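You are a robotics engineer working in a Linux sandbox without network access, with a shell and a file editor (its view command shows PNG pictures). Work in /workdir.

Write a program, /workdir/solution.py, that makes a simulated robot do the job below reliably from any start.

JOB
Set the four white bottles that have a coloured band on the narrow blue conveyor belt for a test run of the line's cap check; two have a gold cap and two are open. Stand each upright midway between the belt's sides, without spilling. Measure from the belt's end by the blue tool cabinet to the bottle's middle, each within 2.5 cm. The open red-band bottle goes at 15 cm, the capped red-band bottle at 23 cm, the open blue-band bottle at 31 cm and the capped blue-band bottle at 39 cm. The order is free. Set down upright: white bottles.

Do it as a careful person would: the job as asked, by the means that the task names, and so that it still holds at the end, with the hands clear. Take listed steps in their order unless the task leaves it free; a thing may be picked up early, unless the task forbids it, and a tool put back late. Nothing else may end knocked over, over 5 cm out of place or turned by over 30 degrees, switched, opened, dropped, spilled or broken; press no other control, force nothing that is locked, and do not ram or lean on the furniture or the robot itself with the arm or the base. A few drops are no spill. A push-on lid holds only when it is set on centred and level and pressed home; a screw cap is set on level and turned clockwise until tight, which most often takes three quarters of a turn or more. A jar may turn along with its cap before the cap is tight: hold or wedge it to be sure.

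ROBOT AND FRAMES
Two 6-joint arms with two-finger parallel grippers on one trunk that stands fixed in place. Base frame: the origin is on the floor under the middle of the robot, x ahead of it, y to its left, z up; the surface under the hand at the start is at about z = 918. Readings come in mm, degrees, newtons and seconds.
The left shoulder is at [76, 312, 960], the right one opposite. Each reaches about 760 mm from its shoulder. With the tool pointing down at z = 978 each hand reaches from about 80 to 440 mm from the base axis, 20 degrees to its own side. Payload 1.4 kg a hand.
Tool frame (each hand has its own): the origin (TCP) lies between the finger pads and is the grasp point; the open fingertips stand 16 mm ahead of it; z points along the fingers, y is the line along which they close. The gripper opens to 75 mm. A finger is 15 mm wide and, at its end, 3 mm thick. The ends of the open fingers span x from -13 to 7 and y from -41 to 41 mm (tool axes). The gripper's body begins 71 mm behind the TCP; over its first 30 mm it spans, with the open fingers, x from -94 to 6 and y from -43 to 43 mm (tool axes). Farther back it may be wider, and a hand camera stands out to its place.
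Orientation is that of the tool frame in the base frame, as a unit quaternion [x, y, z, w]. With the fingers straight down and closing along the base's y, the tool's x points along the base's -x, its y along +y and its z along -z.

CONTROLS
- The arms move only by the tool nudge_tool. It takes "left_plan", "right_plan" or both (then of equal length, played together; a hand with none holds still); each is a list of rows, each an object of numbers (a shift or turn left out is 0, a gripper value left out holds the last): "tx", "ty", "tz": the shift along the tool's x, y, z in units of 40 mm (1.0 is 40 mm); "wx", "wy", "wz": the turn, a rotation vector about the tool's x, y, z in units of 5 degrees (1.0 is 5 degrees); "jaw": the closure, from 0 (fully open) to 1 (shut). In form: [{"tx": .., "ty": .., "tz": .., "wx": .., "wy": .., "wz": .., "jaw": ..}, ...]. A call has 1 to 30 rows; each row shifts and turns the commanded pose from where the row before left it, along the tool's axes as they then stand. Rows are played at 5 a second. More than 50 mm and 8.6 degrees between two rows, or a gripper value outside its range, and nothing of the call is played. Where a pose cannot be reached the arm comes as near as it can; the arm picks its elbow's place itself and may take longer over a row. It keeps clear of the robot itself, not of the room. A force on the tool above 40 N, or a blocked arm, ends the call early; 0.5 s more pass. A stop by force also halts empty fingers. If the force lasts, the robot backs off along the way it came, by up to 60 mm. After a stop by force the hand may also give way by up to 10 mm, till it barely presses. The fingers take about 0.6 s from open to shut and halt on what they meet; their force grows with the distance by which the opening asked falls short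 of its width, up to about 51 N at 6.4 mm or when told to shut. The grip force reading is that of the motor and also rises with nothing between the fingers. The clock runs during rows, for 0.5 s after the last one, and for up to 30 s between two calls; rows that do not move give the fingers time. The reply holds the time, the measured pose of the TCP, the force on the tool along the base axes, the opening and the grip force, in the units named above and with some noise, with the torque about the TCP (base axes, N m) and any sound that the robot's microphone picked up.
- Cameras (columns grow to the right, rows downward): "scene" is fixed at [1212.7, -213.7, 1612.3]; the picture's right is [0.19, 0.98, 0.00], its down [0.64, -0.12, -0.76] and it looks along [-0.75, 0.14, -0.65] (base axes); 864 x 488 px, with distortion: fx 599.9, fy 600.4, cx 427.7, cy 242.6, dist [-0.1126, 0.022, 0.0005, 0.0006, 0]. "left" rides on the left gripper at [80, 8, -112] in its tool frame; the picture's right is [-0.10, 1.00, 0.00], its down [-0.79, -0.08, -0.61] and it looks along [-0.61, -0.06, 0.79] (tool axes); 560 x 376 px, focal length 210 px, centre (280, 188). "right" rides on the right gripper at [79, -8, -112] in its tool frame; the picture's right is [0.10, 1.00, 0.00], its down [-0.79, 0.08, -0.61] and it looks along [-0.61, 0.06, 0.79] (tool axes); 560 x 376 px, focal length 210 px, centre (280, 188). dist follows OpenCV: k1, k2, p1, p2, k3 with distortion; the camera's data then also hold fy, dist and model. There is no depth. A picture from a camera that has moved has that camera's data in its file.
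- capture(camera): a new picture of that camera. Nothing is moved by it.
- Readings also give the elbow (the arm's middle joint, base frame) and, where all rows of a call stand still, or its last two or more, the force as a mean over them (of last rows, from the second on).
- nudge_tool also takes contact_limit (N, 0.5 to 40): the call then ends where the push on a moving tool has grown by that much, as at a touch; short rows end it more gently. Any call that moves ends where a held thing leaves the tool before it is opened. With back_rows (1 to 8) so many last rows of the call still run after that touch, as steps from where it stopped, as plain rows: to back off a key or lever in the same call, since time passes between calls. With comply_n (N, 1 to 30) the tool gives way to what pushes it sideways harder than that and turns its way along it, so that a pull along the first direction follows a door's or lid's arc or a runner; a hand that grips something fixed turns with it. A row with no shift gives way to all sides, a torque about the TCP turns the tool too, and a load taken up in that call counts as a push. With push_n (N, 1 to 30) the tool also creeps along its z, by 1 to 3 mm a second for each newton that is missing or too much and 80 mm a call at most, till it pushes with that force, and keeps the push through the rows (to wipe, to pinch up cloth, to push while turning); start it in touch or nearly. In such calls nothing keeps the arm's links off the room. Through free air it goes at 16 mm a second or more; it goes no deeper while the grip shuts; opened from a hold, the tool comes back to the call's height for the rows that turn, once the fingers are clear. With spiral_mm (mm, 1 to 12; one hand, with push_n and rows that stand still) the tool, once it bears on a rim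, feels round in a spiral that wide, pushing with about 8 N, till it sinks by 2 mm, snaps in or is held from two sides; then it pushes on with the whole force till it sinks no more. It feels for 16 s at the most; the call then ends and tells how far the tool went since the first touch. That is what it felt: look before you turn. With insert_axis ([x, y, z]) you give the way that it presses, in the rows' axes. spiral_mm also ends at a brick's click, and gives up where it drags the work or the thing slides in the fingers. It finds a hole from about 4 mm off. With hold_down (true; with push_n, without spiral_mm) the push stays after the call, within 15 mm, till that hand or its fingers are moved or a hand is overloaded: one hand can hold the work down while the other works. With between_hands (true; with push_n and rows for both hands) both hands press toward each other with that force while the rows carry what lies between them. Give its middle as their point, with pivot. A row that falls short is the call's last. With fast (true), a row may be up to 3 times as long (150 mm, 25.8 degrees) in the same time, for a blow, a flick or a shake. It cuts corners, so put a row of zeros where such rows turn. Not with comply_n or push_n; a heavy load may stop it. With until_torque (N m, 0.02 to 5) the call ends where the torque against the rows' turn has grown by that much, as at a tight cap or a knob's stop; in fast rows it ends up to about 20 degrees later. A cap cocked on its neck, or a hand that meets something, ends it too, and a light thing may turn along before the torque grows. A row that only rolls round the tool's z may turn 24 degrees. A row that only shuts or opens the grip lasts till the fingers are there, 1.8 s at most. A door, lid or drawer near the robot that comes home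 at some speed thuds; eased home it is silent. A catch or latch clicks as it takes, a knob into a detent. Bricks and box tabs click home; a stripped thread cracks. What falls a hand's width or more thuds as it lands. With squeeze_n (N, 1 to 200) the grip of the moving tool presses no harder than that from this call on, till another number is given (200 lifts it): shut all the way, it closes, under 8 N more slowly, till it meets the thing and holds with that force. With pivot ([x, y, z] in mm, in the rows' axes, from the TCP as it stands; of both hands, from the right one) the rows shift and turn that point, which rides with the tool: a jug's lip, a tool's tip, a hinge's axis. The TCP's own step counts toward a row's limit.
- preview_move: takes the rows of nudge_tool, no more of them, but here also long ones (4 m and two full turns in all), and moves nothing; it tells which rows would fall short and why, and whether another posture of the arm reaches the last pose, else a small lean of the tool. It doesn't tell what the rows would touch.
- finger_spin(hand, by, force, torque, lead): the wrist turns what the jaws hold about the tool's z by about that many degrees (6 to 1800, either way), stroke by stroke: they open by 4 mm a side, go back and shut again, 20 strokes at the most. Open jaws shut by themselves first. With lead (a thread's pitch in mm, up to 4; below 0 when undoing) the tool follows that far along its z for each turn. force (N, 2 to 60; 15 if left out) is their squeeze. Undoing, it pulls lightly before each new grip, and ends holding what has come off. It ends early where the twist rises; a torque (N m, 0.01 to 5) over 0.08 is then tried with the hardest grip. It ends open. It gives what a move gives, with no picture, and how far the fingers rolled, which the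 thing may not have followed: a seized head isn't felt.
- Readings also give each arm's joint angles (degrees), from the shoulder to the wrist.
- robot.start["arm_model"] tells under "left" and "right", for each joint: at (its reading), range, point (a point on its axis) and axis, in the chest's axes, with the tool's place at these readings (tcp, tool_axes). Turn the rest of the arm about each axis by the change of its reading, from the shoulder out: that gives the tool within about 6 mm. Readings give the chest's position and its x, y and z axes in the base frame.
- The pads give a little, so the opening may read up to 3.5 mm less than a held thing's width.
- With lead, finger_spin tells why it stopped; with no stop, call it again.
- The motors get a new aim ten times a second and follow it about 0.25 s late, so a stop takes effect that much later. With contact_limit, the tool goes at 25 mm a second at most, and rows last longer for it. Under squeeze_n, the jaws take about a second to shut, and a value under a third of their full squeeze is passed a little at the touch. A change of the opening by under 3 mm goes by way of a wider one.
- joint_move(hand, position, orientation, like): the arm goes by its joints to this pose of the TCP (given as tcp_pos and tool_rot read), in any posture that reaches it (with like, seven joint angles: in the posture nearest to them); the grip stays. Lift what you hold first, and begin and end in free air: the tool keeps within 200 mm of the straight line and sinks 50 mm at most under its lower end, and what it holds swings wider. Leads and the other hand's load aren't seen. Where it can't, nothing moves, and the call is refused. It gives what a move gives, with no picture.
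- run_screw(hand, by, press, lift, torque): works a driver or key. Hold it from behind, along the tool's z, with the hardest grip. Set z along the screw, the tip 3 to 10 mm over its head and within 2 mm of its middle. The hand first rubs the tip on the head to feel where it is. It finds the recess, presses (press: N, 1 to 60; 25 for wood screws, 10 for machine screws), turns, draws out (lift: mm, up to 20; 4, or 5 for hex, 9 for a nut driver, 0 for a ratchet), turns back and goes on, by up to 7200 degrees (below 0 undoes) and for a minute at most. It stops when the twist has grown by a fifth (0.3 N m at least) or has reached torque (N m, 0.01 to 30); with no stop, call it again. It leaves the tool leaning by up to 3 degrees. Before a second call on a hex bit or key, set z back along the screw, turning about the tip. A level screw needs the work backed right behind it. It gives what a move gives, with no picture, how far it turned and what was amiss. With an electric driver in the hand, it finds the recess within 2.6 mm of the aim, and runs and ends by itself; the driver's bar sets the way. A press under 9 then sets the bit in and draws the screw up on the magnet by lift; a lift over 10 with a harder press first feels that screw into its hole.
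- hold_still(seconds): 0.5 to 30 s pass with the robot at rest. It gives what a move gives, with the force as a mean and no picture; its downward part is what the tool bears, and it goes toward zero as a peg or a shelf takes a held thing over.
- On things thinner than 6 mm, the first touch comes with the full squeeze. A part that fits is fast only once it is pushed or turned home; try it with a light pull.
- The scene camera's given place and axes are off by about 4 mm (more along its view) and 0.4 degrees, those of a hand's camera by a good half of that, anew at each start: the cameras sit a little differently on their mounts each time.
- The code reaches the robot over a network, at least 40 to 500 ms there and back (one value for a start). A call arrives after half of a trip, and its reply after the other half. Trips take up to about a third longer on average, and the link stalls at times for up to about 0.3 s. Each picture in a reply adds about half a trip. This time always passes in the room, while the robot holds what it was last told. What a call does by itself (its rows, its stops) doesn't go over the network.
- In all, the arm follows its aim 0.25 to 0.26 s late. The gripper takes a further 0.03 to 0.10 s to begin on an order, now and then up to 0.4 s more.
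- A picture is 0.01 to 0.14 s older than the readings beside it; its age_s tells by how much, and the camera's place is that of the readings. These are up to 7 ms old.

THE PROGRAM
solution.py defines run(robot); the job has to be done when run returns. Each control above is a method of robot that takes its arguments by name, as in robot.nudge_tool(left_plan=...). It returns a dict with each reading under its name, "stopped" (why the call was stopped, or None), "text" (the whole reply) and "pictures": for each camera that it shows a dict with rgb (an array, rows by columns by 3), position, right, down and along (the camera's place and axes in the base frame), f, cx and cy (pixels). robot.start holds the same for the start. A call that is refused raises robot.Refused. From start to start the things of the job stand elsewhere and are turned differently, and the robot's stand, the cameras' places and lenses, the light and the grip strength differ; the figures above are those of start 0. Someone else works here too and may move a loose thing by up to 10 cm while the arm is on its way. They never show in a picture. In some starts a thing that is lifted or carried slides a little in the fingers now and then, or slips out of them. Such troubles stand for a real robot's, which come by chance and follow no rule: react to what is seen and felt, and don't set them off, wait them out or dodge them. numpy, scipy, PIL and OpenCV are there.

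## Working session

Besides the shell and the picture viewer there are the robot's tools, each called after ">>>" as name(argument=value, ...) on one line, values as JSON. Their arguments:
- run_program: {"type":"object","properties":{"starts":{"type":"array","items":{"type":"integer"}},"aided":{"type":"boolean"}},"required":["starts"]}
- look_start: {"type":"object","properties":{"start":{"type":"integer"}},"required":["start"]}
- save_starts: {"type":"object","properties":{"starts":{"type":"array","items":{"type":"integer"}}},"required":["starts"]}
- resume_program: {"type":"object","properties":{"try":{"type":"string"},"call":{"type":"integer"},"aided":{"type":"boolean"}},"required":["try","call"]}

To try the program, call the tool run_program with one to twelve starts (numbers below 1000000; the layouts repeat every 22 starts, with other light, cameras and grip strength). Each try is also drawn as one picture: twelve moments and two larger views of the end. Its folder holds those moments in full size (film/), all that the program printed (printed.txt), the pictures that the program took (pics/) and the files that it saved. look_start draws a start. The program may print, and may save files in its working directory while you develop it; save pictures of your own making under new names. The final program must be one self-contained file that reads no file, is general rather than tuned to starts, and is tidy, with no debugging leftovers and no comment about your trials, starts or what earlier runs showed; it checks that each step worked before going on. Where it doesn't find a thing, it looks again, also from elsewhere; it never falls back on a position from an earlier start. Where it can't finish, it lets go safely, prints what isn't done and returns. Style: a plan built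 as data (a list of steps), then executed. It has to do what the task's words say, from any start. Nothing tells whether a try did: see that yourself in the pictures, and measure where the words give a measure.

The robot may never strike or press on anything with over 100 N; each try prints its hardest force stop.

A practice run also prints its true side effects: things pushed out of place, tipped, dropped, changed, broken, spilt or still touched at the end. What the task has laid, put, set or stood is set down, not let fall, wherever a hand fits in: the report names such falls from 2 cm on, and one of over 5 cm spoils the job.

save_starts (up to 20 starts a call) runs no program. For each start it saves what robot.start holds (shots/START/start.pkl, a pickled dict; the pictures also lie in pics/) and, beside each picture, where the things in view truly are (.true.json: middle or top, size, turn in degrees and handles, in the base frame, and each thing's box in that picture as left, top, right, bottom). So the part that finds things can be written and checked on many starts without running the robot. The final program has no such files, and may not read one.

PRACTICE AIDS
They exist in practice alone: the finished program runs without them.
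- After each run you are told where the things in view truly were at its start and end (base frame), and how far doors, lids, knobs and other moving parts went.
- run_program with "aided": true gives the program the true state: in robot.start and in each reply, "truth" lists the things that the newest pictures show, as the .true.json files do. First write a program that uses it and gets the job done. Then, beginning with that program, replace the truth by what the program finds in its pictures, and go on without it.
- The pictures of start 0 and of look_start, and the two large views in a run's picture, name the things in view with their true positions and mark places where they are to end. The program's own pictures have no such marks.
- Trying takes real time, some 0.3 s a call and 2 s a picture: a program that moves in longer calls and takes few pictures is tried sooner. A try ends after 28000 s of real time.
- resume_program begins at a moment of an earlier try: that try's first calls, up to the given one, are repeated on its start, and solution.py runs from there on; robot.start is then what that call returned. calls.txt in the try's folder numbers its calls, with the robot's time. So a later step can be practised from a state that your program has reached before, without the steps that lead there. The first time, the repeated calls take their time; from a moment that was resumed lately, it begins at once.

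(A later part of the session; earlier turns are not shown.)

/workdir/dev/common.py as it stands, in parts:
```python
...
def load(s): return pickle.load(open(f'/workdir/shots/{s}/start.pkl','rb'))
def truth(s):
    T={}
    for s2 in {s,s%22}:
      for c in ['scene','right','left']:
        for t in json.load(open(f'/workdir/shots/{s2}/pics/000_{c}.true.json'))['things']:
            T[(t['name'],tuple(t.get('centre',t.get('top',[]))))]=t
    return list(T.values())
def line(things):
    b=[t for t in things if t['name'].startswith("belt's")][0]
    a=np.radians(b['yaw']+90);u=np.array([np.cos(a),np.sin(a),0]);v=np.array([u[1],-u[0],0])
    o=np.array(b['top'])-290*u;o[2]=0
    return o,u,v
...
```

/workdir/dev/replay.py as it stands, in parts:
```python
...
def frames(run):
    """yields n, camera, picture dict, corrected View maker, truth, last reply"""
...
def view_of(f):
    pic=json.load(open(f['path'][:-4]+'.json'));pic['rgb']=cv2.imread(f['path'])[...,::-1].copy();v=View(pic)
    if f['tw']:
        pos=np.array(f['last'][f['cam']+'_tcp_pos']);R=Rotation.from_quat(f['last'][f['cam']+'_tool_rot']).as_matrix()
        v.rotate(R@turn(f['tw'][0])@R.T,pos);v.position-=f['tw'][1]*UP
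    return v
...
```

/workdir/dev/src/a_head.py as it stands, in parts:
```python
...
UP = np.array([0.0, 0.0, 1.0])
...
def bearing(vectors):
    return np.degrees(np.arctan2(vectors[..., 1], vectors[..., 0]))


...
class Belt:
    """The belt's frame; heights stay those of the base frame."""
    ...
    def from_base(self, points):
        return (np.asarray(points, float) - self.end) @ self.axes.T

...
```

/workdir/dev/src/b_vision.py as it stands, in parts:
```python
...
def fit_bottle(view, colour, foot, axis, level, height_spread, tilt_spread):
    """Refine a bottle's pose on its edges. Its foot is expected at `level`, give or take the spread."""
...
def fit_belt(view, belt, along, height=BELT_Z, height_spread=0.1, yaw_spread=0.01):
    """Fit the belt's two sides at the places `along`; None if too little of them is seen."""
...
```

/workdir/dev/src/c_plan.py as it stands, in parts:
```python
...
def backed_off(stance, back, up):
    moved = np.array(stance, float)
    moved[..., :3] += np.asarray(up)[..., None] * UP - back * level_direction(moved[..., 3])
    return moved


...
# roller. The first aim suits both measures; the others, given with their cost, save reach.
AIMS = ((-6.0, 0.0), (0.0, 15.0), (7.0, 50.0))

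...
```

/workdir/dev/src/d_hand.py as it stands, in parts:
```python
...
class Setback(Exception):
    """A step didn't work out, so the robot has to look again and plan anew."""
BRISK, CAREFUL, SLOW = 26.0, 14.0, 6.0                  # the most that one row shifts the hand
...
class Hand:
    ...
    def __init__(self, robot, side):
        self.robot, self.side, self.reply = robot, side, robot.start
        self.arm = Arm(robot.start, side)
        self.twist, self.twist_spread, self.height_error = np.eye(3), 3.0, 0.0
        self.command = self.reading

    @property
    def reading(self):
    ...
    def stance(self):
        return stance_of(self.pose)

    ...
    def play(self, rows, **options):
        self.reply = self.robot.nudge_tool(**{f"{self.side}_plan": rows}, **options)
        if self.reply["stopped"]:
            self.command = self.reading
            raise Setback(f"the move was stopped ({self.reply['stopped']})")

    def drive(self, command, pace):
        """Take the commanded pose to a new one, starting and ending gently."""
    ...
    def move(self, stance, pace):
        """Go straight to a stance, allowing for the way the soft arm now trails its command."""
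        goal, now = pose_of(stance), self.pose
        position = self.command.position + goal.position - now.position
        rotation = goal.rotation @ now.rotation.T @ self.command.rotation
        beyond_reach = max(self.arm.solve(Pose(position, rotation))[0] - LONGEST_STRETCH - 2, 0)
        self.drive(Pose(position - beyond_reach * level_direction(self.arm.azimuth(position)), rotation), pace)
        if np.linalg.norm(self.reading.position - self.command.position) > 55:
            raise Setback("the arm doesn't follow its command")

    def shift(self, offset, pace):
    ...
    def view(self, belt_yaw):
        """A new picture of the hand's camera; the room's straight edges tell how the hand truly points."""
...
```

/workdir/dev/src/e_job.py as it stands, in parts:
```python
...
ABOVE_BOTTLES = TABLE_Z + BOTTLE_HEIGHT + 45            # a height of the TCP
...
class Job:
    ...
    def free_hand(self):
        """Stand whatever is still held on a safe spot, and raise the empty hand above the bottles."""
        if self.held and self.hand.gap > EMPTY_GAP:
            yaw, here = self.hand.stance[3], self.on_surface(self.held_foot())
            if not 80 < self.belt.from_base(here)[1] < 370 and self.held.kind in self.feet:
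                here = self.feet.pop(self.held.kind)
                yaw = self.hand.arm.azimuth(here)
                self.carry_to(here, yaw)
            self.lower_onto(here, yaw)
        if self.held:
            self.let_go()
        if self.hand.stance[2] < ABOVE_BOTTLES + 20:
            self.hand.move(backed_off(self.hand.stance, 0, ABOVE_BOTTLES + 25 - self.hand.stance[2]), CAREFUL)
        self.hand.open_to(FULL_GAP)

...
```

```bash
cd /workdir; cat dev/common.py dev/replay.py dev/test_plan.py; python - <<'E'
import pickle,json,glob
for s in (0,3,4,19):
    st=pickle.load(open(f'shots/{s}/start.pkl','rb'))
    print(s,{k:v for k,v in st.items() if 'tcp' in k or 'rot' in k or 'joint' in k})
E
```

```text
import pickle,json,sys,numpy as np,cv2
from scipy.spatial.transform import Rotation as Ro
np.set_printoptions(precision=1,suppress=True,linewidth=200)
def load(s): return pickle.load(open(f'/workdir/shots/{s}/start.pkl','rb'))
def truth(s):
    T={}
    for s2 in {s,s%22}:
      for c in ['scene','right','left']:
        for t in json.load(open(f'/workdir/shots/{s2}/pics/000_{c}.true.json'))['things']:
            T[(t['name'],tuple(t.get('centre',t.get('top',[]))))]=t
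    return list(T.values())
def line(things):
    b=[t for t in things if t['name'].startswith("belt's")][0]
    a=np.radians(b['yaw']+90);u=np.array([np.cos(a),np.sin(a),0]);v=np.array([u[1],-u[0],0])
    o=np.array(b['top'])-290*u;o[2]=0
    return o,u,v
def tbottles(things):
    out={}
    caps=[t['centre'] for t in things if t['name']=='gold cap']
    for t in things:
        if t['name'] in('reject bottle','sample bottle'):
            c=np.array(t['centre']);cap=any(np.linalg.norm(c-k)<48 for k in caps)
            out[('red' if t['name'][0]=='r' else 'blue',cap)]=c
    return out
def proj(p,X):
    C=np.array([p['right'],p['down'],p['along']]);Y=(np.asarray(X,float)-p['position'])@C.T
    x,y=Y[...,0]/Y[...,2],Y[...,1]/Y[...,2]
    if 'dist' in p:
        k1,k2,p1,p2,k3=p['dist'];r=x*x+y*y;g=1+r*(k1+r*(k2+r*k3))
        x,y=x*g+2*p1*x*y+p2*(r+2*x*x),y*g+p1*(r+2*y*y)+2*p2*x*y
    return np.stack([p['f']*x+p['cx']-.5,p.get('fy',p['f'])*y+p['cy']-.5],-1)
def corrected(p,tcp,R):
    q=dict(p)
    for k in('right','down','along'): q[k]=R@p[k]
    q['position']=np.array(tcp)+R@(p['position']-np.array(tcp));return q
import sys,re,glob,os,time;sys.path.insert(0,'/workdir/dev')
from common import *
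exec(''.join(open(f'/workdir/dev/src/{n}.py').read() for n in('a_head','b_vision','c_plan')))
def frames(run):
    """yields n, camera, picture dict, corrected View maker, truth, last reply"""
    run=glob.glob(f'/workdir/runs/{run}*')[0]
    L=pickle.load(open(run+'/log.pkl','rb'))
    pics=[p for p in sorted(glob.glob(run+'/pics/*.png')) if not os.path.basename(p).startswith('000')]
    tw={int(m[1]):(np.array(m[2].split(),float),float(m[3])) for m in re.finditer(r'view #(\d+) twist \[(.*?)\] herr (\S+)',open(run+'/trace.txt').read())}
    out={};i=0;last=None
    for n,name,k,rep in L:
        if name!='capture': last=rep;continue
        p=pics[i];i+=1;cam=k['camera'];assert cam in p
        out[n]=dict(n=n,cam=cam,path=p,truth=rep.get('truth'),last=last,tw=tw.get(n))
    return out
def view_of(f):
    pic=json.load(open(f['path'][:-4]+'.json'));pic['rgb']=cv2.imread(f['path'])[...,::-1].copy();v=View(pic)
    if f['tw']:
        pos=np.array(f['last'][f['cam']+'_tcp_pos']);R=Rotation.from_quat(f['last'][f['cam']+'_tool_rot']).as_matrix()
        v.rotate(R@turn(f['tw'][0])@R.T,pos);v.position-=f['tw'][1]*UP
    return v
def sheet(run,ns,out='/workdir/dev/v.png',cols=2):
    F=frames(run);ims=[]
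    for n in ns:
        im=cv2.imread(F[n]['path'])
        im=cv2.resize(im,(560,376)) if F[n]['cam']=='scene' else im[::-1,::-1].copy()
        cv2.putText(im,str(n),(5,370),0,.6,(0,255,255),2);ims.append(im)
    while len(ims)%cols: ims.append(ims[0]*0)
    cv2.imwrite(out,np.vstack([np.hstack(ims[i:i+cols]) for i in range(0,len(ims),cols)]))
if __name__=='__main__': sheet(sys.argv[1],[int(a) for a in sys.argv[2:]],cols=3 if len(sys.argv)>6 else 2)
import sys,time;sys.path.insert(0,'/workdir/dev')
from common import *
exec(''.join(open(f'/workdir/dev/src/{n}.py').read() for n in('a_head','b_vision','c_plan')))
np.set_printoptions(precision=0)
def setup(s,twist=np.eye(3)):
    d=load(s);T=truth(s);o,u,v=line(T);tb=tbottles(T);belt=Belt(o,bearing(u))
    arms={h:Arm(d,h) for h in('left','right')}
    side=min(arms,key=lambda h:np.linalg.norm(arms[h].base-belt.to_base([270,0,920])))
    other='left' if side=='right' else 'right'
    P=lambda h:Pose(np.array(d[h+'_tcp_pos']),Rotation.from_quat(d[h+'_tool_rot']).as_matrix())
    osph=np.vstack([placed_spheres(hand_spheres(75),P(other)),arms[other].solve(P(other))[2]])
    feet={Kind(*k):np.array([c[0],c[1],918.]) for k,c in tb.items()}
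    return d,belt,side,Space(belt,arms[side],twist,osph),feet,stance_of(P(side))
if __name__=='__main__':
  for s in [int(a) for a in sys.argv[1:]] or range(22):
    d,belt,side,sp,feet,st=setup(s);t0=time.time()
    moves=plan_moves(sp,feet,list(feet));t1=time.time()-t0
    print(s,side,'start',st,'base',belt.from_base(sp.arm.base)[:2],len(feet),len(moves),'%.1fs'%t1)
    for m in moves:
        others=[f for k,f in feet.items() if k!=m.kind]
        a=backed_off(m.pick,0,LIFT);b=backed_off(m.place,0,HOVER)
        pos,R=pose_of(m.pick);car=np.vstack([hand_spheres(35),bottle_spheres(R.T@(feet[m.kind]-pos),R.T@UP)])
        t0=time.time();w=plan_path(sp,a,b,car,others,6)[1];t1=time.time()-t0
        print('   ',m.kind.colour[0]+'oc'[m.kind.capped],belt.from_base(feet[m.kind])[:2],'grip',m.grip[:2],'pitch',m.pick[4],'yaw',round(m.pick[3]-sp.arm.azimuth(m.pick)),round(m.place[3]-sp.arm.azimuth(m.place)),'aim',round(m.spot[0]-GOALS[m.kind]),'stretch',round(float(sp.reach(m.place)[0])),'clr',sp.clearances(m.pick,hand_spheres(75),others).min().round(),sp.clearances(m.place,hand_spheres(60),others).min().round(),'carry',None if w is None else round(w[:,2].max()-m.pick[2]),'%.1fs'%t1)
        feet[m.kind]=belt.to_base(m.spot)
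0 {'left_tcp_pos': [235.4, 460.5, 1033.6], 'left_tool_rot': [-0.004, 1.0, -0.003, -0.003], 'left_joint angles': [-36.2, 1.5, 0.0, 90.9, 88.2, 90.0, -35.9], 'right_tcp_pos': [496.4, -297.3, 1034.1], 'right_tool_rot': [-0.006, 0.969, 0.002, 0.245], 'right_joint angles': [0.3, 21.3, 0.0, 68.6, 61.7, 89.7, -0.3]}
3 {'left_tcp_pos': [305.3, 302.4, 1032.9], 'left_tool_rot': [0.001, 1.0, 0.003, -0.001], 'left_joint angles': [-0.3, 4.9, 0.0, 87.4, 87.8, 90.4, -0.3], 'right_tcp_pos': [171.3, -534.6, 1036.6], 'right_tool_rot': [0.005, 1.0, -0.009, 0.002], 'right_joint angles': [-56.3, 2.5, 0.0, 89.1, 87.5, 90.4, -55.7]}
4 {'left_tcp_pos': [306.0, 297.8, 1032.5], 'left_tool_rot': [0.004, 1.0, -0.003, 0.001], 'left_joint angles': [0.3, 4.8, 0.0, 87.6, 87.5, 89.6, -0.2], 'right_tcp_pos': [238.2, -462.0, 1034.3], 'right_tool_rot': [0.003, 1.0, -0.001, 0.004], 'right_joint angles': [-36.2, 1.4, 0.0, 90.7, 87.5, 89.8, -35.9]}
19 {'left_tcp_pos': [305.7, 302.2, 1032.9], 'left_tool_rot': [0.001, 1.0, 0.002, 0.0], 'left_joint angles': [-0.3, 4.9, 0.0, 87.4, 87.7, 90.2, -0.3], 'right_tcp_pos': [237.5, -460.8, 1034.1], 'right_tool_rot': [0.003, 1.0, 0.003, 0.003], 'right_joint angles': [-36.2, 1.4, 0.0, 90.8, 87.7, 89.6, -35.9]}
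```

```bash
cd /workdir; python - <<'E'
import re
p='dev/src/d_hand.py';s=open(p).read()
s=s.replace('''        if self.reply["stopped"]:
            self.command = self.reading
            raise Setback(f"the move was stopped ({self.reply['stopped']})")
''','''        if self.reply["stopped"] or "out of reach" in self.reply["text"]:
            self.command = self.reading                 # the robot goes on from where it has got to
        if self.reply["stopped"]:
            raise Setback(f"the move was stopped ({self.reply['stopped']})")
''')
s=s.replace('''> 55:
            raise Setback("the arm doesn't follow its command")''','''> 55:
            self.command = self.reading
            raise Setback("the arm doesn't follow its command")''')
open(p,'w').write(s)
p='dev/src/e_job.py';s=open(p).read()
s=s.replace('''        if self.hand.stance[2] < ABOVE_BOTTLES + 20:
            self.hand.move(backed_off(self.hand.stance, 0, ABOVE_BOTTLES + 25 - self.hand.stance[2]), CAREFUL)
''','''        x, y, z, yaw, pitch = self.hand.stance
        if z < ABOVE_BOTTLES + 20:
            self.hand.move(np.array([x, y, ABOVE_BOTTLES + 25, yaw, min(pitch, 60)]), CAREFUL)
''')
open(p,'w').write(s)
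E
python - <<'E'
import pickle
L=pickle.load(open('/workdir/runs/007_start3/log.pkl','rb'))
for n,name,k,rep in L[:5]:
    print(n,name,[ (a,b) for a,b in rep.items() if 'reach' in a or a=='stopped'])
E
grep -n "TEXT" runs/007_start3/trace.txt | head -5; head -20 runs/007_start3/calls.txt | cut -c1-250
for r in runs/006_start0 runs/007_start*; do echo $r; grep -E "  end " $r/trace.txt | head -12 | tr '\n' ';'; echo; done
```

```text
1 capture [('stopped', None)]
2 capture [('stopped', None)]
3 nudge_tool [('stopped', None), ('right hand out of reach, approached as far as the arm can', 'row 2 (row 2: joint 4 at its end (1 is at the shoulder); short by 10.0 mm and 0.0 degrees)')]
4 nudge_tool [('stopped', None)]
5 nudge_tool [('stopped', None)]
1 0.1 s capture
2 0.8 s capture
3 2.2 s nudge_tool
4 3.6 s nudge_tool
5 6.3 s nudge_tool
6 8.4 s nudge_tool
7 10.4 s nudge_tool
8 12.8 s nudge_tool
9 12.9 s capture
10 13.9 s capture
11 16.3 s nudge_tool
12 18.0 s nudge_tool
13 18.1 s capture
14 18.7 s capture
15 21.6 s nudge_tool
16 23.6 s nudge_tool
17 23.7 s capture
18 25.6 s nudge_tool
19 27.0 s nudge_tool
20 28.9 s nudge_tool
runs/006_start0
  end -102.4 True [684.  102.4];  end -0.3 True [685.8 102.7];  end -2.1 True [681.7 104.8];  end -2.0 True [679.2 104.7];  end -1.0 True [680.6 105.8];  end 2.0 True [678.3 102.8];  end -1.1 True [681.8 105.4];  end 2.0 True [678.8 102.3];  end -0.0 True [680.6 103.9];  end 2.1 True [678.6 101.8];
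runs/007_start1
  end -96.8 True [680.   96.8];  end 1.2 True [678.7  95.6];  end -7.0 True [681.  102.6];  end -7.0 True [680.5 102.6];  end -2.1 True [682.8 104.7];  end -0.9 True [681.1 103.5];
runs/007_start19
  end -146.8 True [726.7 153.1];  end 0.2 True [727.2 152.9];  end -0.6 True [733.3 153.6];  end -2.4 True [733.5 155.4];  end -4.8 True [737.  159.3];  end -2.5 True [735.1 157. ];  end 1.3 True [736.  156.8];  end 1.6 True [735.1 156.5];  end -0.7 True [737.2 157.4];  end -0.4 True [735.5 157.1];  end -0.7 True [736.6 158. ];  end 0.6 True [734.9 156.7];
runs/007_start2
  end -42.8 True [671.6  48.7];  end -0.8 True [674.3  49.5];  end -7.5 True [683.  57.];  end -8.7 True [681.4  58.2];  end 1.6 True [681.3  56. ];  end 0.5 True [680.9  57.1];
runs/007_start3
  end -5.7 True [684.   -0.3];  end 0.4 True [679.3  -0.7];  end -6.9 True [678.8   6.2];  end -4.8 True [676.1   4.2];  end -5.9 True [675.8   5.2];  end -8.2 True [675.6   7.5];  end -0.9 True [679.1   7.2];  end 1.2 True [676.5   5.2];  end 0.9 True [675.9   5.4];  end -1.9 True [679.5   7.2];  end -2.1 True [676.9   7.4];  end 1.2 True [674.1   6.1];
runs/007_start4
  end -511.2 True [684.  511.2];  end -0.2 True [684.5 511.3];  end 9.5 True [686.1 501.8];  end 10.6 True [687.1 500.7];  end 1.4 True [682.4 499.9];  end 3.6 True [682.7 497.6];  end -0.6 True [682.3 499.3];  end 1.6 True [682.6 497.1];  end -0.5 True [682.2 498.8];  end 0.6 True [682.4 497.6];  end -1.5 True [682.5 499.7];  end -0.4 True [683.1 498.6];
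runs/007_start6
  end -352.0 True [ 837.2 -339.4];  end -0.0 True [ 837.8 -339.9];  end -6.4 True [ 844.1 -337.2];  end -0.9 True [ 839.5 -340.4];  end 2.8 True [ 836.8 -337.8];  end 5.2 True [ 836.  -340.3];
```

```bash
cd /workdir; sed -i 's/if self.reply\["stopped"\] or "out of reach" in self.reply\["text"\]:/if self.reply["stopped"] or any("out of reach" in name for name in self.reply):/' dev/src/d_hand.py; sed -i 's/AIMS = ((-6.0, 0.0), (0.0, 15.0), (7.0, 50.0))/AIMS = ((-3.0, 0.0), (3.0, 15.0), (10.0, 50.0))/' dev/src/c_plan.py; sed -n 53,114p runs/007_start2/trace.txt | cut -c1-220
```

```text
== carry
drive #32 t80.7 at [ 174.3  286.  1003.5] [-41.2  37.9] lag [-0.7  1.1 -9.5] [ 0.9  0.3 -1.2] gap 33.9 foot [170.7 289.5 953.4]
view #33 twist [-0.4 -1.4  1.9] herr 1.9
standing_bottles #33 ro [ 44.7 151.9 917.9] q1.0 g0.0 d0.2 e[-1.2 -0.7  0.2] | bo [405.8 179.  918.2] q1.0 g0.0 d0.3 e[ 3.  -2.2  0.5]
check_grip foot_t [42.5  0.7 26.9] h 50.2 pitch 36.6 axis [ 1.1 -0.8] at [170.8 289.4 953.4] e[-0.5  1.2 -0.3] tilt1
drive #34 t85.4 at [ 114.6  204.  1013.5] [-28.2  37.7] lag [ 0.9  3.9 -1.2] [ 0.4  0.4 -0.2] gap 33.9 foot [110.8 207.3 963.4]
view #35 twist [-0.  -1.1  1.7] herr 1.9
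standing_bottles #35 ro [ 46.5 151.1 917.9] q1.0 g0.0 d0.2 e[ 0.7 -1.5  0.2] | bc [229.  248.8 917.8] q1.0 g1.0 d0.1 e[ 2.6 -0.6  0.1]
check_grip foot_t [42.8  0.2 26.8] h 50.3 pitch 36.5 axis [ 0.8 -1.5] at [111.3 208.1 963.4] e[ 0.6 -0.8 -0.3] tilt1
drive #36 t90.5 at [ 168.3  102.2 1001.3] [-7.8 38. ] lag [ 0.7  7.4 -5.2] [ 0.4  1.3 -0.4] gap 33.9 foot [167.6 107.4 951. ]
view #37 twist [ 0.2 -0.2  1.5] herr 1.7
standing_bottles #37 
check_grip foot_t [42.3  0.2 27.3] h 50.2 pitch 36.5 axis [2.5 0.2] at [167.9 107.5 951.2] e[ 1.8 -0.6  1.5] tilt2
drive #38 t95.1 at [ 221.1   -6.7 1006.3] [12.  36.3] lag [-2.1  4.5 -4.1] [0.2 1.  0.2] gap 33.9 foot [221.   -3.6 956. ]
view #39 twist [0.3 0.5 1.9] herr 1.7
standing_bottles #39 
check_grip foot_t [42.4 -0.3 27.4] h 50.4 pitch 36.6 axis [ 0.5 -0.9] at [221.3  -3.2 955.9] e[ 1.7 -1.6  2.2] tilt1
drive #40 t98.0 at [223.8  -4.  973.5] [12.2 37.7] lag [ -2.2   4.4 -15.8] [-0.1  2.1  0.3] gap 32.8 foot [224.7   0.1 923.2]
view #41 twist [0.2 0.6 1.8] herr 1.7
standing_bottles #41 
check_grip foot_t [42.7 -0.4 26.8] h 50.3 pitch 36.8 axis [ 1.  -0.3] at [224.9   0.9 923.2] e[ 2.4 -1.5  2.5] tilt1
== set_down
drive #42 t100.6 at [224.1  -3.  977.9] [12.4 37.8] lag [ -0.8   5.4 -23.3] [-0.4  3.1  0.2] gap 32.8 foot [225.5   1.8 927.6]
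drive #43 t102.1 at [223.6  -3.5 984. ] [12.2 37.2] lag [  0.    5.8 -24.6] [-0.5  3.5 -0. ] gap 32.8 foot [225.1   0.8 933.7]
drive #44 t103.8 at [223.3  -5.  978.1] [12.1 36.3] lag [  0.5   4.8 -20.9] [-0.3  3.  -0.2] gap 32.8 foot [224.6  -1.5 927.7]
drive #45 t105.4 at [222.6  -4.8 974.3] [12.3 36.3] lag [  0.2   4.2 -20.7] [-0.5  3.  -0.3] gap 32.8 foot [223.9  -1.3 923.9]
drive #46 t106.9 at [222.6  -4.4 974.2] [12.2 35.7] lag [  0.1   4.  -16.8] [-0.5  2.4 -0.1] gap 32.8 foot [223.7  -1.4 923.8]
drive #47 t108.5 at [222.2  -5.1 974.2] [12.3 35.1] lag [ -0.3   3.3 -12.8] [-0.5  1.8 -0.2] gap 32.8 foot [223.2  -2.6 923.8]
drive #48 t110.0 at [222.   -6.8 973.9] [12.2 34.6] lag [-0.5  1.6 -9.1] [-0.4  1.3 -0.1] gap 32.8 foot [222.9  -4.8 923.4]
drive #49 t111.8 at [223.   -4.4 974.4] [12.1 35.4] lag [  0.5   4.  -17.3] [-0.3  2.1 -0.1] gap 32.8 foot [224.1  -1.7 924. ]
view #50 twist [0.4 0.6 1.9] herr 1.7
check_grip foot_t [43.  -0.3 26.7] h 50.4 pitch 36.9 axis [-1.4 -0.3] at [224.   -1.4 923.9] e[ 0.5 -3.7  2.2] tilt2
  fit_belt (np.float64(5.4), np.True_, array([676. ,  57.5]), np.float64(-89.75))
drive #51 t114.2 at [222.9 -10.2 996.6] [12.1 36. ] lag [ 0.6  4.8 -6.1] [-0.2  1.2 -0.1] gap 33.1 foot [224.   -6.7 946.1]
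drive #52 t116.1 at [223.3  -5.3 971.3] [12.  38.4] lag [  1.    3.8 -20.2] [-0.2  2.7 -0.2] gap 33.1 foot [224.8   0.3 921. ]
drive #53 t118.1 at [223.   -4.6 986.5] [12.2 37. ] lag [  1.2   3.6 -19.1] [-0.2  2.8 -0.2] gap 33.1 foot [224.2  -0.2 936.1]
drive #54 t120.0 at [223.   -2.9 973.7] [12.1 37.1] lag [  1.3   5.  -19.8] [-0.1  3.  -0.3] gap 33.1 foot [224.3   1.6 923.3]
drive #55 t121.6 at [223.   -4.  972.2] [12.2 37. ] lag [  1.5   4.6 -17.3] [-0.2  2.9 -0.2] gap 33.1 foot [224.2   0.4 921.8]
drive #56 t123.1 at [222.7  -5.5 971.1] [12.1 36.5] lag [  1.3   3.3 -14.4] [-0.1  2.4 -0.2] gap 33.1 foot [223.8  -1.6 920.7]
drive #57 t124.6 at [222.2  -6.7 971.1] [12.1 35.8] lag [  0.8   2.1 -10.4] [-0.2  1.7 -0.2] gap 33.1 foot [223.1  -3.3 920.6]
drive #58 t126.2 at [222.4  -4.7 972.9] [12.1 36.2] lag [  1.    4.1 -14.9] [-0.1  2.1 -0.2] gap 33.1 foot [223.5  -1.  922.4]
view #59 twist [0.4 0.6 2. ] herr 5.6
check_grip foot_t [43.4 -0.8 27.9] h 51.4 pitch 37.5 axis [-1.4  0.1] at [223.8  -1.9 921.4] e[ 0.2 -2.9 -1.3] tilt2
  fit_belt (np.float64(2.3), np.True_, array([673.7,  57.5]), np.float64(-89.75))
drive #60 t128.6 at [222.7  -7.9 997.1] [12.1 36.5] lag [ 1.5  4.4 -4.2] [-0.   1.1 -0.2] gap 33.1 foot [224.2  -4.8 945.6]
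drive #61 t130.3 at [222.6  -4.9 981.1] [12. 38.] lag [ 1.7  3.6 -9.5] [ 0.1  1.5 -0.2] gap 33.1 foot [224.3  -0.5 929.7]
drive #62 t131.9 at [222.5  -4.  979.5] [12.1 38.3] lag [  1.8   3.6 -16.5] [ 0.   2.4 -0.1] gap 33.1 foot [224.2   0.8 928.1]
drive #63 t133.4 at [222.4  -3.4 982.2] [11.9 37.8] lag [  1.9   4.2 -20.7] [ 0.1  2.7 -0. ] gap 33.1 foot [224.1   0.9 930.8]
drive #64 t135.2 at [221.   -4.5 989.5] [12.3 37.1] lag [  0.6   3.8 -17.6] [-0.1  2.3  0.1] gap 33.1 foot [222.4  -0.8 938.1]
drive #65 t137.1 at [222.6  -3.1 974.5] [12.1 37.8] lag [  0.8   4.7 -18.5] [-0.1  2.6  0.2] gap 33.1 foot [224.3   1.2 923.1]
drive #66 t138.7 at [222.7  -3.9 972.7] [12.1 37.7] lag [  1.1   4.5 -16.3] [-0.1  2.4  0.1] gap 33.1 foot [224.4   0.3 921.3]
drive #67 t140.2 at [222.2  -4.2 969.4] [12.1 37.4] lag [  0.8   4.4 -15.6] [-0.2  2.2  0.2] gap 33.1 foot [223.8  -0.2 918. ]
drive #68 t141.7 at [222.1  -5.3 969.4] [12.1 36.6] lag [  0.5   3.2 -11.6] [-0.1  1.4  0.2] gap 33.1 foot [223.4  -2.  917.9]
drive #69 t143.3 at [221.6  -6.3 969.3] [12.1 36.1] lag [-0.   2.2 -7.7] [-0.1  0.9  0.2] gap 33.1 foot [222.9  -3.5 917.8]
drive #70 t144.8 at [222.4  -3.6 969.7] [12.1 37.1] lag [  0.8   4.9 -15. ] [-0.2  1.8  0.1] gap 33.1 foot [223.9   0.  918.3]
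view #71 twist [0.2 0.5 1.9] herr 7.0
check_grip foot_t [43.7 -0.6 27.7] h 51.5 pitch 37.4 axis [-0.4 -0. ] at [223.7   0.4 918.1] e[ 0.2 -2.3 -2.6] tilt1
  fit_belt (np.float64(-3.1), np.True_, array([676.9,  57.5]), np.float64(-89.75))
== release
drive #73 t149.6 at [ 230.3   37.1 1025.9] [12.3 35.3] lag [-0.7 -1.6 -5.6] [-0.2  0.1  0.3] gap 59.8
view #74 twist [0.4 0.5 2. ] herr 5.2
standing_bottles #74 rc [223.1   3.9 918.2] q1.0 g1.0 d0.2 e[-0.5 -2.  -1.5]
```

```bash
cd /workdir; python - <<'E'
import pickle,numpy as np
L=pickle.load(open('/workdir/runs/007_start2/log.pkl','rb'))
for n,name,k,rep in L[38:76]:
    T=rep.get('truth') or []
    b=[t for t in T if t['name']=='reject bottle' and t['centre'][0]>650]
    print(n,name,[(t['centre'],t.get('tilt')) for t in b],rep.get('right_tcp_pos'),rep.get('right_ft_force'),rep.get('right_wrist_torque'))
print([t for t in L[49][3]['truth'] if 'belt' in t['name'] or 'reject' in t['name']])
E
```

```text
39 capture [([684.0, -162.0, 1000.0], 1)] None None None
40 nudge_tool [([680.0, -165.0, 967.0], 1)] [686.4, -166.2, 975.2] [8.9, 2.9, 0.7] [0.0, 0.04, -0.05]
41 capture [([680.0, -165.0, 967.0], 1)] None None None
42 nudge_tool [([679.0, -166.0, 971.0], 1)] [685.4, -166.5, 979.6] [-0.5, -0.7, -3.6] [0.04, -0.04, -0.02]
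43 nudge_tool [([680.0, -167.0, 977.0], 0)] [685.9, -166.0, 985.7] [2.9, 0.5, -2.4] [0.04, 0.06, 0.0]
44 nudge_tool [([681.0, -166.0, 971.0], 1)] [687.4, -165.7, 979.8] [9.3, 2.3, 0.5] [-0.03, 0.05, 0.01]
45 nudge_tool [([681.0, -166.0, 967.0], 1)] [687.2, -165.0, 976.0] [8.7, 2.4, 1.0] [0.01, 0.04, 0.05]
46 nudge_tool [([681.0, -166.0, 967.0], 2)] [686.8, -165.0, 975.9] [8.6, 1.4, 0.3] [-0.06, 0.12, 0.05]
47 nudge_tool [([681.0, -166.0, 967.0], 2)] [687.5, -164.6, 975.9] [7.9, 1.9, 1.2] [-0.01, 0.07, 0.06]
48 nudge_tool [([683.0, -166.0, 967.0], 3)] [689.2, -164.4, 975.6] [8.5, 3.0, 2.0] [-0.04, 0.14, 0.04]
49 nudge_tool [([680.0, -166.0, 967.0], 2)] [686.8, -165.4, 976.1] [-4.7, -1.5, -3.2] [0.03, -0.11, 0.02]
50 capture [([680.0, -166.0, 968.0], 2)] None None None
51 nudge_tool [([681.0, -166.0, 993.0], 2)] [687.2, -165.3, 1002.2] [-9.5, -1.8, -3.2] [0.0, -0.07, 0.0]
52 nudge_tool [([676.0, -167.0, 967.0], 0)] [682.3, -165.7, 976.9] [9.5, 1.0, 0.9] [-0.02, 0.02, 0.02]
53 nudge_tool [([675.0, -167.0, 982.0], 1)] [681.6, -165.4, 992.1] [5.2, -0.3, -0.4] [-0.02, 0.01, 0.06]
54 nudge_tool [([674.0, -167.0, 969.0], 1)] [679.9, -165.4, 979.3] [8.2, 1.6, 0.7] [-0.05, 0.05, 0.04]
55 nudge_tool [([674.0, -167.0, 968.0], 1)] [681.0, -165.4, 977.8] [7.8, 1.1, 0.9] [-0.05, 0.05, 0.02]
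56 nudge_tool [([676.0, -167.0, 967.0], 2)] [682.5, -165.1, 976.7] [8.4, 0.7, 0.7] [-0.04, 0.08, 0.02]
57 nudge_tool [([677.0, -166.0, 967.0], 2)] [683.7, -164.6, 976.7] [8.7, 1.0, 1.7] [-0.07, 0.14, 0.03]
58 nudge_tool [([676.0, -167.0, 969.0], 2)] [681.7, -164.8, 978.5] [-4.0, -0.9, -3.7] [-0.01, -0.06, 0.02]
59 capture [([676.0, -166.0, 969.0], 2)] None None None
60 nudge_tool [([676.0, -166.0, 995.0], 2)] [682.6, -165.1, 1004.1] [-7.8, -1.2, -4.3] [0.0, -0.06, 0.04]
61 nudge_tool [([673.0, -167.0, 979.0], 0)] [679.6, -165.0, 988.1] [3.9, 0.6, 0.4] [-0.05, 0.02, 0.01]
62 nudge_tool [([672.0, -167.0, 977.0], 0)] [678.7, -165.0, 986.5] [8.3, 1.7, 1.5] [-0.08, 0.0, 0.02]
63 nudge_tool [([672.0, -167.0, 979.0], 0)] [678.1, -164.9, 989.2] [7.6, 1.6, -0.4] [0.0, 0.03, 0.03]
64 nudge_tool [([673.0, -165.0, 987.0], 1)] [679.2, -163.5, 996.5] [-3.7, -2.1, -2.0] [0.03, -0.08, 0.06]
65 nudge_tool [([671.0, -166.0, 972.0], 0)] [677.8, -165.1, 981.5] [7.6, 1.3, 1.1] [0.02, 0.06, 0.02]
66 nudge_tool [([672.0, -166.0, 970.0], 0)] [678.6, -165.2, 979.7] [8.3, 1.4, 0.9] [0.02, 0.04, 0.01]
67 nudge_tool [([672.0, -166.0, 967.0], 0)] [678.9, -164.7, 976.4] [8.5, 2.4, 1.2] [0.05, 0.1, 0.02]
68 nudge_tool [([673.0, -166.0, 967.0], 1)] [680.0, -164.5, 976.4] [7.8, 1.2, 1.0] [0.02, 0.08, 0.01]
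69 nudge_tool [([675.0, -166.0, 967.0], 2)] [681.0, -164.0, 976.3] [8.3, 2.0, 2.5] [-0.03, 0.16, 0.03]
70 nudge_tool [([672.0, -166.0, 967.0], 1)] [678.3, -164.9, 976.7] [-3.4, -0.9, -2.1] [0.02, -0.05, 0.0]
71 capture [([672.0, -166.0, 967.0], 1)] None None None
72 nudge_tool [([672.0, -166.0, 966.0], 0)] [680.1, -164.3, 984.0] [-1.8, -1.5, -0.6] [0.03, 0.06, -0.01]
73 nudge_tool [([672.0, -166.0, 966.0], 0)] [640.8, -172.9, 1031.1] [6.3, 1.7, 1.2] [0.05, -0.06, 0.02]
74 capture [([672.0, -166.0, 966.0], 0)] None None None
75 nudge_tool [([672.0, -166.0, 966.0], 0)] [636.6, -173.5, 1096.9] [-8.0, -2.4, -3.6] [0.06, -0.05, 0.05]
76 nudge_tool [([672.0, -166.0, 966.0], 0)] [636.7, -173.5, 1097.0] [-3.8, -0.3, -1.8] [0.01, -0.01, -0.02]
[{'name': "belt's tail end", 'top': [680.0, -240.0, 920.0], 'size': [56.0, 340.0], 'yaw': -180.0}, {'name': 'reject bottle', 'centre': [680.0, -166.0, 968.0], 'size': [35.0, 35.0, 93.0], 'yaw': -129.0, 'tilt': 2, 'foot_top_z': [920.0, 1015.0]}, {'name': 'reject bottle', 'centre': [529.0, 11.0, 964.0], 'size': [35.0, 35.0, 93.0], 'yaw': -104.0, 'tilt': 0, 'foot_top_z': [918.0, 1011.0]}, {'name': 'carton belt switch', 'centre': [891.0, -130.0, 986.0], 'handles': [[891.0, -130.0, 992.0]], 'moves': 'turns', 'axis': [0.0, 0.0, -1.0], 'pivot': [891.0, -130.0, 973.0], 'now': 0.0, 'shut_open': [0.0, 90.0]}]
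```

```bash
cd /workdir; cat > dev/eval_place.py <<'E'
import sys;sys.path.insert(0,'/workdir/dev')
from replay import *
np.set_printoptions(precision=1)
rows=[];rel=[]
for run in sys.argv[1:]:
    s=int(run.split('start')[1]);o,u,v=line(truth(s%22));belt=Belt(o,bearing(u));F=frames(run)
    T=open(f'/workdir/runs/{run}/trace.txt').read().split('\n');step='';zs=[]
    for i,l in enumerate(T):
        if l.startswith('=='): step=l.split()[1];zs=[];col=(l.split()[2][0] if step=='approach' else col) if step!='find_belt' else ''
        m=re.search(r'^drive.*foot \[(.*?)\]',l)
        if m: zs.append(float(m[1].split()[2]))
        m=re.match(r'view #(\d+)',l)
        if m and step in('set_down','release'):
            f=F[int(m[1])];view=view_of(f);colour={'r':'red','b':'blue'}[col]
            tcp=np.array(f['last'][f['cam']+'_tcp_pos'])
            tb=min([t for t in f['truth'] if t['name'] in('reject bottle','sample bottle')],key=lambda t:np.linalg.norm(np.array(t['centre'])-tcp))
            c=np.array(tb['centre'],float);tv=belt.from_base(c)
            best=None
            for dz in(-8,-4,0,4,8):
              for dv in (-6,0,6):
                g=fit_bottle(view,colour,c-46.3*UP+dz*UP+dv*v,UP,c[2]-46.3+dz,5.,6. if step=='set_down' else .01)
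                if best is None or g.quality>best.quality: best=g
            g=best;rise=zs[-1]-min(zs[-4:]) if step=='set_down' else 0;zs=[]
            out=[]
            for lev,sp in((g.foot[2],.1),(g.foot[2]-rise-.5*(step=='set_down'),.1),(g.foot[2]-rise-.5*(step=='set_down'),1.01),(g.foot[2]-rise,5)):
                fit=fit_belt(view,belt,tv[0]+np.arange(-140,141,4),height=lev,height_spread=sp)
                out.append(fit.belt.from_base(g.foot+46.3*g.axis)[1]-tv[1] if fit else np.nan)
            print(run,f['n'],step,'true v %.0f z %.0f tilt %s rise %.1f q %.1f camh %.0f'%(tv[1],c[2],tb.get('tilt'),rise,g.quality,view.position[2]-920),np.array(out))
            (rows if step=='set_down' else rel).append(out)
for r in(rows,rel): print(np.nanmean(r,0),np.nanstd(r,0))
E
python dev/eval_place.py 006_start0 007_start1 007_start2 007_start6
```

```text
006_start0 49 set_down true v 2 z 967 tilt 1 rise 0.2 q 0.9 camh 38 [-4.3 -2.5 -2.6 -2.6]
006_start0 52 release true v 2 z 966 tilt 0 rise 0.0 q 1.0 camh 84 [-2.  -2.  -1.4 -1.3]
006_start0 96 set_down true v -2 z 967 tilt 1 rise 0.2 q 0.8 camh 46 [-3.8 -2.1 -4.8 -5. ]
006_start0 103 set_down true v 1 z 967 tilt 1 rise 0.0 q 0.9 camh 44 [-3.5 -2.3 -4.7 -4.8]
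006_start0 110 set_down true v 1 z 967 tilt 2 rise 0.4 q 0.9 camh 42 [-4.2 -1.9 -5.7 -5.9]
006_start0 180 set_down true v -3 z 967 tilt 2 rise 0.2 q 0.9 camh 48 [-3.6 -2.1 -4.8 -4.9]
006_start0 192 set_down true v 5 z 968 tilt 1 rise 1.0 q 0.9 camh 49 [-5.4 -1.9 -4.9 -5. ]
006_start0 195 release true v 4 z 966 tilt 0 rise 0.0 q 1.0 camh 97 [-1.7 -1.7 -3.5 -3.8]
006_start0 240 set_down true v 6 z 967 tilt 2 rise 0.3 q 0.8 camh 46 [-4.8 -2.9 -2.9 -2.9]
006_start0 243 release true v 5 z 966 tilt 0 rise 0.0 q 1.0 camh 94 [-2.  -2.  -1.3 -1.2]
006_start0 288 set_down true v 3 z 967 tilt 2 rise 0.2 q 1.0 camh 56 [-3.4 -1.9  0.4  0.6]
006_start0 291 release true v 1 z 966 tilt 0 rise 0.0 q 0.8 camh 85 [-1.7 -1.7 -1.6 -0.9]
006_start0 292 release true v 1 z 966 tilt 0 rise 0.0 q 0.8 camh 86 [-2.1 -2.1 -2.  -1.2]
006_start0 343 set_down true v 0 z 967 tilt 2 rise 0.2 q 1.0 camh 41 [-4.3 -2.4 -1.2 -1.1]
006_start0 351 set_down true v 0 z 967 tilt 1 rise 0.2 q 1.0 camh 41 [-4.3 -2.4 -0.9 -0.8]
006_start0 358 set_down true v 3 z 967 tilt 0 rise 0.5 q 1.0 camh 44 [-3.3 -0.7 -2.  -2.1]
006_start0 361 release true v 3 z 966 tilt 0 rise 0.0 q 1.0 camh 63 [-2.5 -2.5 -1.3 -1.3]
007_start1 50 set_down true v -1 z 967 tilt 1 rise 0.2 q 0.9 camh 46 [-4.2 -2.5 -2.9 -2.9]
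007_start1 62 set_down true v 2 z 967 tilt 1 rise 0.3 q 0.9 camh 40 [-4.7 -2.6 -2.4 -2.3]
007_start1 71 set_down true v -1 z 967 tilt 1 rise 0.2 q 0.8 camh 40 [-3.7 -2.  -0.9 -0.9]
007_start1 78 set_down true v -1 z 967 tilt 1 rise 0.2 q 0.8 camh 42 [-3.2 -1.5 -2.2 -2.2]
007_start1 81 release true v -1 z 966 tilt 0 rise 0.0 q 1.0 camh 85 [-2.  -2.  -0.7 -0.5]
007_start1 125 set_down true v 3 z 967 tilt 2 rise 0.2 q 0.8 camh 40 [-5.1 -3.1 -2.  -1.9]
007_start1 137 set_down true v 2 z 967 tilt 2 rise 0.3 q 0.8 camh 38 [-4.5 -2.2 -1.5 -1.5]
007_start1 146 set_down true v -2 z 967 tilt 2 rise 0.4 q 0.8 camh 36 [-5.4 -2.9 -1.5 -1.5]
007_start1 159 set_down true v 3 z 967 tilt 2 rise 0.4 q 0.8 camh 36 [-5.4 -2.7 -1.5 -1.4]
007_start1 162 release true v 2 z 966 tilt 0 rise 0.0 q 1.0 camh 85 [-2.6 -2.6 -0.4 -0.2]
007_start1 205 set_down true v 3 z 967 tilt 1 rise 0.1 q 1.0 camh 41 [-3.4 -1.7  0.9  0.9]
007_start1 208 release true v 3 z 966 tilt 0 rise 0.0 q 0.8 camh 68 [-4.  -4.  -4.  -3.6]
007_start1 250 set_down true v 1 z 967 tilt 2 rise 0.0 q 0.9 camh 40 [-5.2 -3.8 -0.9 -0.8]
007_start1 262 set_down true v 3 z 967 tilt 3 rise 0.3 q 0.9 camh 40 [-6.5 -4.1 -2.  -1.9]
007_start1 271 set_down true v 2 z 967 tilt 2 rise 0.2 q 0.9 camh 40 [-5.1 -3.  -0.4 -0.3]
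007_start1 281 set_down true v 5 z 967 tilt 1 rise 0.2 q 0.9 camh 43 [-4.6 -2.6 -0.7 -0.5]
007_start1 284 release true v 4 z 966 tilt 0 rise 0.0 q 1.0 camh 95 [-1.7 -1.7  0.5  0.7]
007_start2 50 set_down true v 0 z 968 tilt 2 rise 0.6 q 0.9 camh 55 [-5.5 -3.1 -2.5 -2.4]
007_start2 59 set_down true v 4 z 969 tilt 2 rise 1.8 q 0.9 camh 55 [-7.  -2.3 -1.2 -1.2]
007_start2 71 set_down true v 8 z 967 tilt 1 rise 0.5 q 0.9 camh 54 [-4.  -1.9 -1.4 -1.4]
007_start2 74 release true v 8 z 966 tilt 0 rise 0.0 q 1.0 camh 106 [-1.4 -1.4 -1.1 -1. ]
007_start2 116 set_down true v 0 z 967 tilt 1 rise 0.2 q 0.9 camh 49 [-3.8 -2.3 -1.9 -1.9]
007_start2 129 set_down true v 3 z 967 tilt 1 rise 0.3 q 0.9 camh 46 [-3.2 -1.4 -2.2 -2.2]
007_start2 132 release true v 4 z 966 tilt 0 rise 0.0 q 1.0 camh 96 [-2.  -2.  -2.3 -2.3]
007_start2 174 set_down true v 3 z 967 tilt 1 rise 0.0 q 0.9 camh 39 [-4.7 -3.2 -1.5 -1.4]
007_start2 177 release true v 3 z 966 tilt 0 rise 0.0 q 1.0 camh 83 [-3.2 -3.2 -3.  -2.7]
007_start2 221 set_down true v 4 z 967 tilt 1 rise 0.3 q 0.9 camh 46 [-4.4 -2.3 -2.1 -2.1]
007_start2 224 release true v 3 z 966 tilt 0 rise 0.0 q 1.0 camh 99 [-2.3 -2.3 -2.3 -2.3]
007_start6 51 set_down true v -4 z 967 tilt 2 rise 0.0 q 0.8 camh 52 [-3.4 -2.3 -3.  -3. ]
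007_start6 61 set_down true v 1 z 967 tilt 2 rise 0.0 q 0.8 camh 47 [-3.1 -1.8 -2.8 -2.9]
007_start6 71 set_down true v -2 z 967 tilt 1 rise 0.2 q 0.8 camh 46 [-3.1 -1.4 -2.5 -2.5]
007_start6 82 set_down true v 1 z 967 tilt 2 rise 0.1 q 0.8 camh 46 [-3.7 -2.2 -5.  -5.1]
007_start6 85 release true v 0 z 966 tilt 0 rise 0.0 q 1.0 camh 97 [-1.2 -1.2 -3.4 -3.6]
007_start6 126 set_down true v -2 z 967 tilt 2 rise 0.6 q 0.8 camh 45 [-3.7 -1.2 -1.4 -1.4]
007_start6 136 set_down true v 4 z 967 tilt 1 rise 0.3 q 0.8 camh 47 [-3.1 -1.3 -1.1 -1.1]
007_start6 139 release true v 4 z 966 tilt 0 rise 0.0 q 1.0 camh 98 [-1.3 -1.3 -1.5 -1.5]
007_start6 184 set_down true v 0 z 967 tilt 1 rise 0.0 q 1.0 camh 39 [-3.7 -2.4 -1.2 -1.2]
007_start6 195 set_down true v 3 z 971 tilt 1 rise 4.0 q 1.0 camh 41 [-19.2  -1.7  -0.8  -0.7]
007_start6 207 set_down true v 19 z 967 tilt 1 rise 0.0 q 1.0 camh 31 [-4.9 -3.1 -1.2 -1.2]
007_start6 216 set_down true v 4 z 967 tilt 0 rise 0.4 q 1.0 camh 35 [-4.  -1.2 -1.7 -1.7]
007_start6 219 release true v 4 z 966 tilt 0 rise 0.0 q 1.0 camh 52 [-2.8 -2.8 -1.6 -1.5]
007_start6 259 set_down true v 0 z 967 tilt 2 rise 0.9 q 0.8 camh 36 [-5.7 -1.  -1.5 -1.6]
007_start6 270 set_down true v 4 z 967 tilt 2 rise 0.6 q 0.7 camh 37 [-3.7  0.   0.1  0.2]
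007_start6 273 release true v 4 z 966 tilt 0 rise 0.0 q 1.0 camh 88 [-2.  -2.  -0.9 -0.9]
[-4.6 -2.2 -2.  -2. ] [2.4 0.8 1.5 1.5]
[-2.1 -2.1 -1.8 -1.6] [0.7 0.7 1.1 1.2]
```

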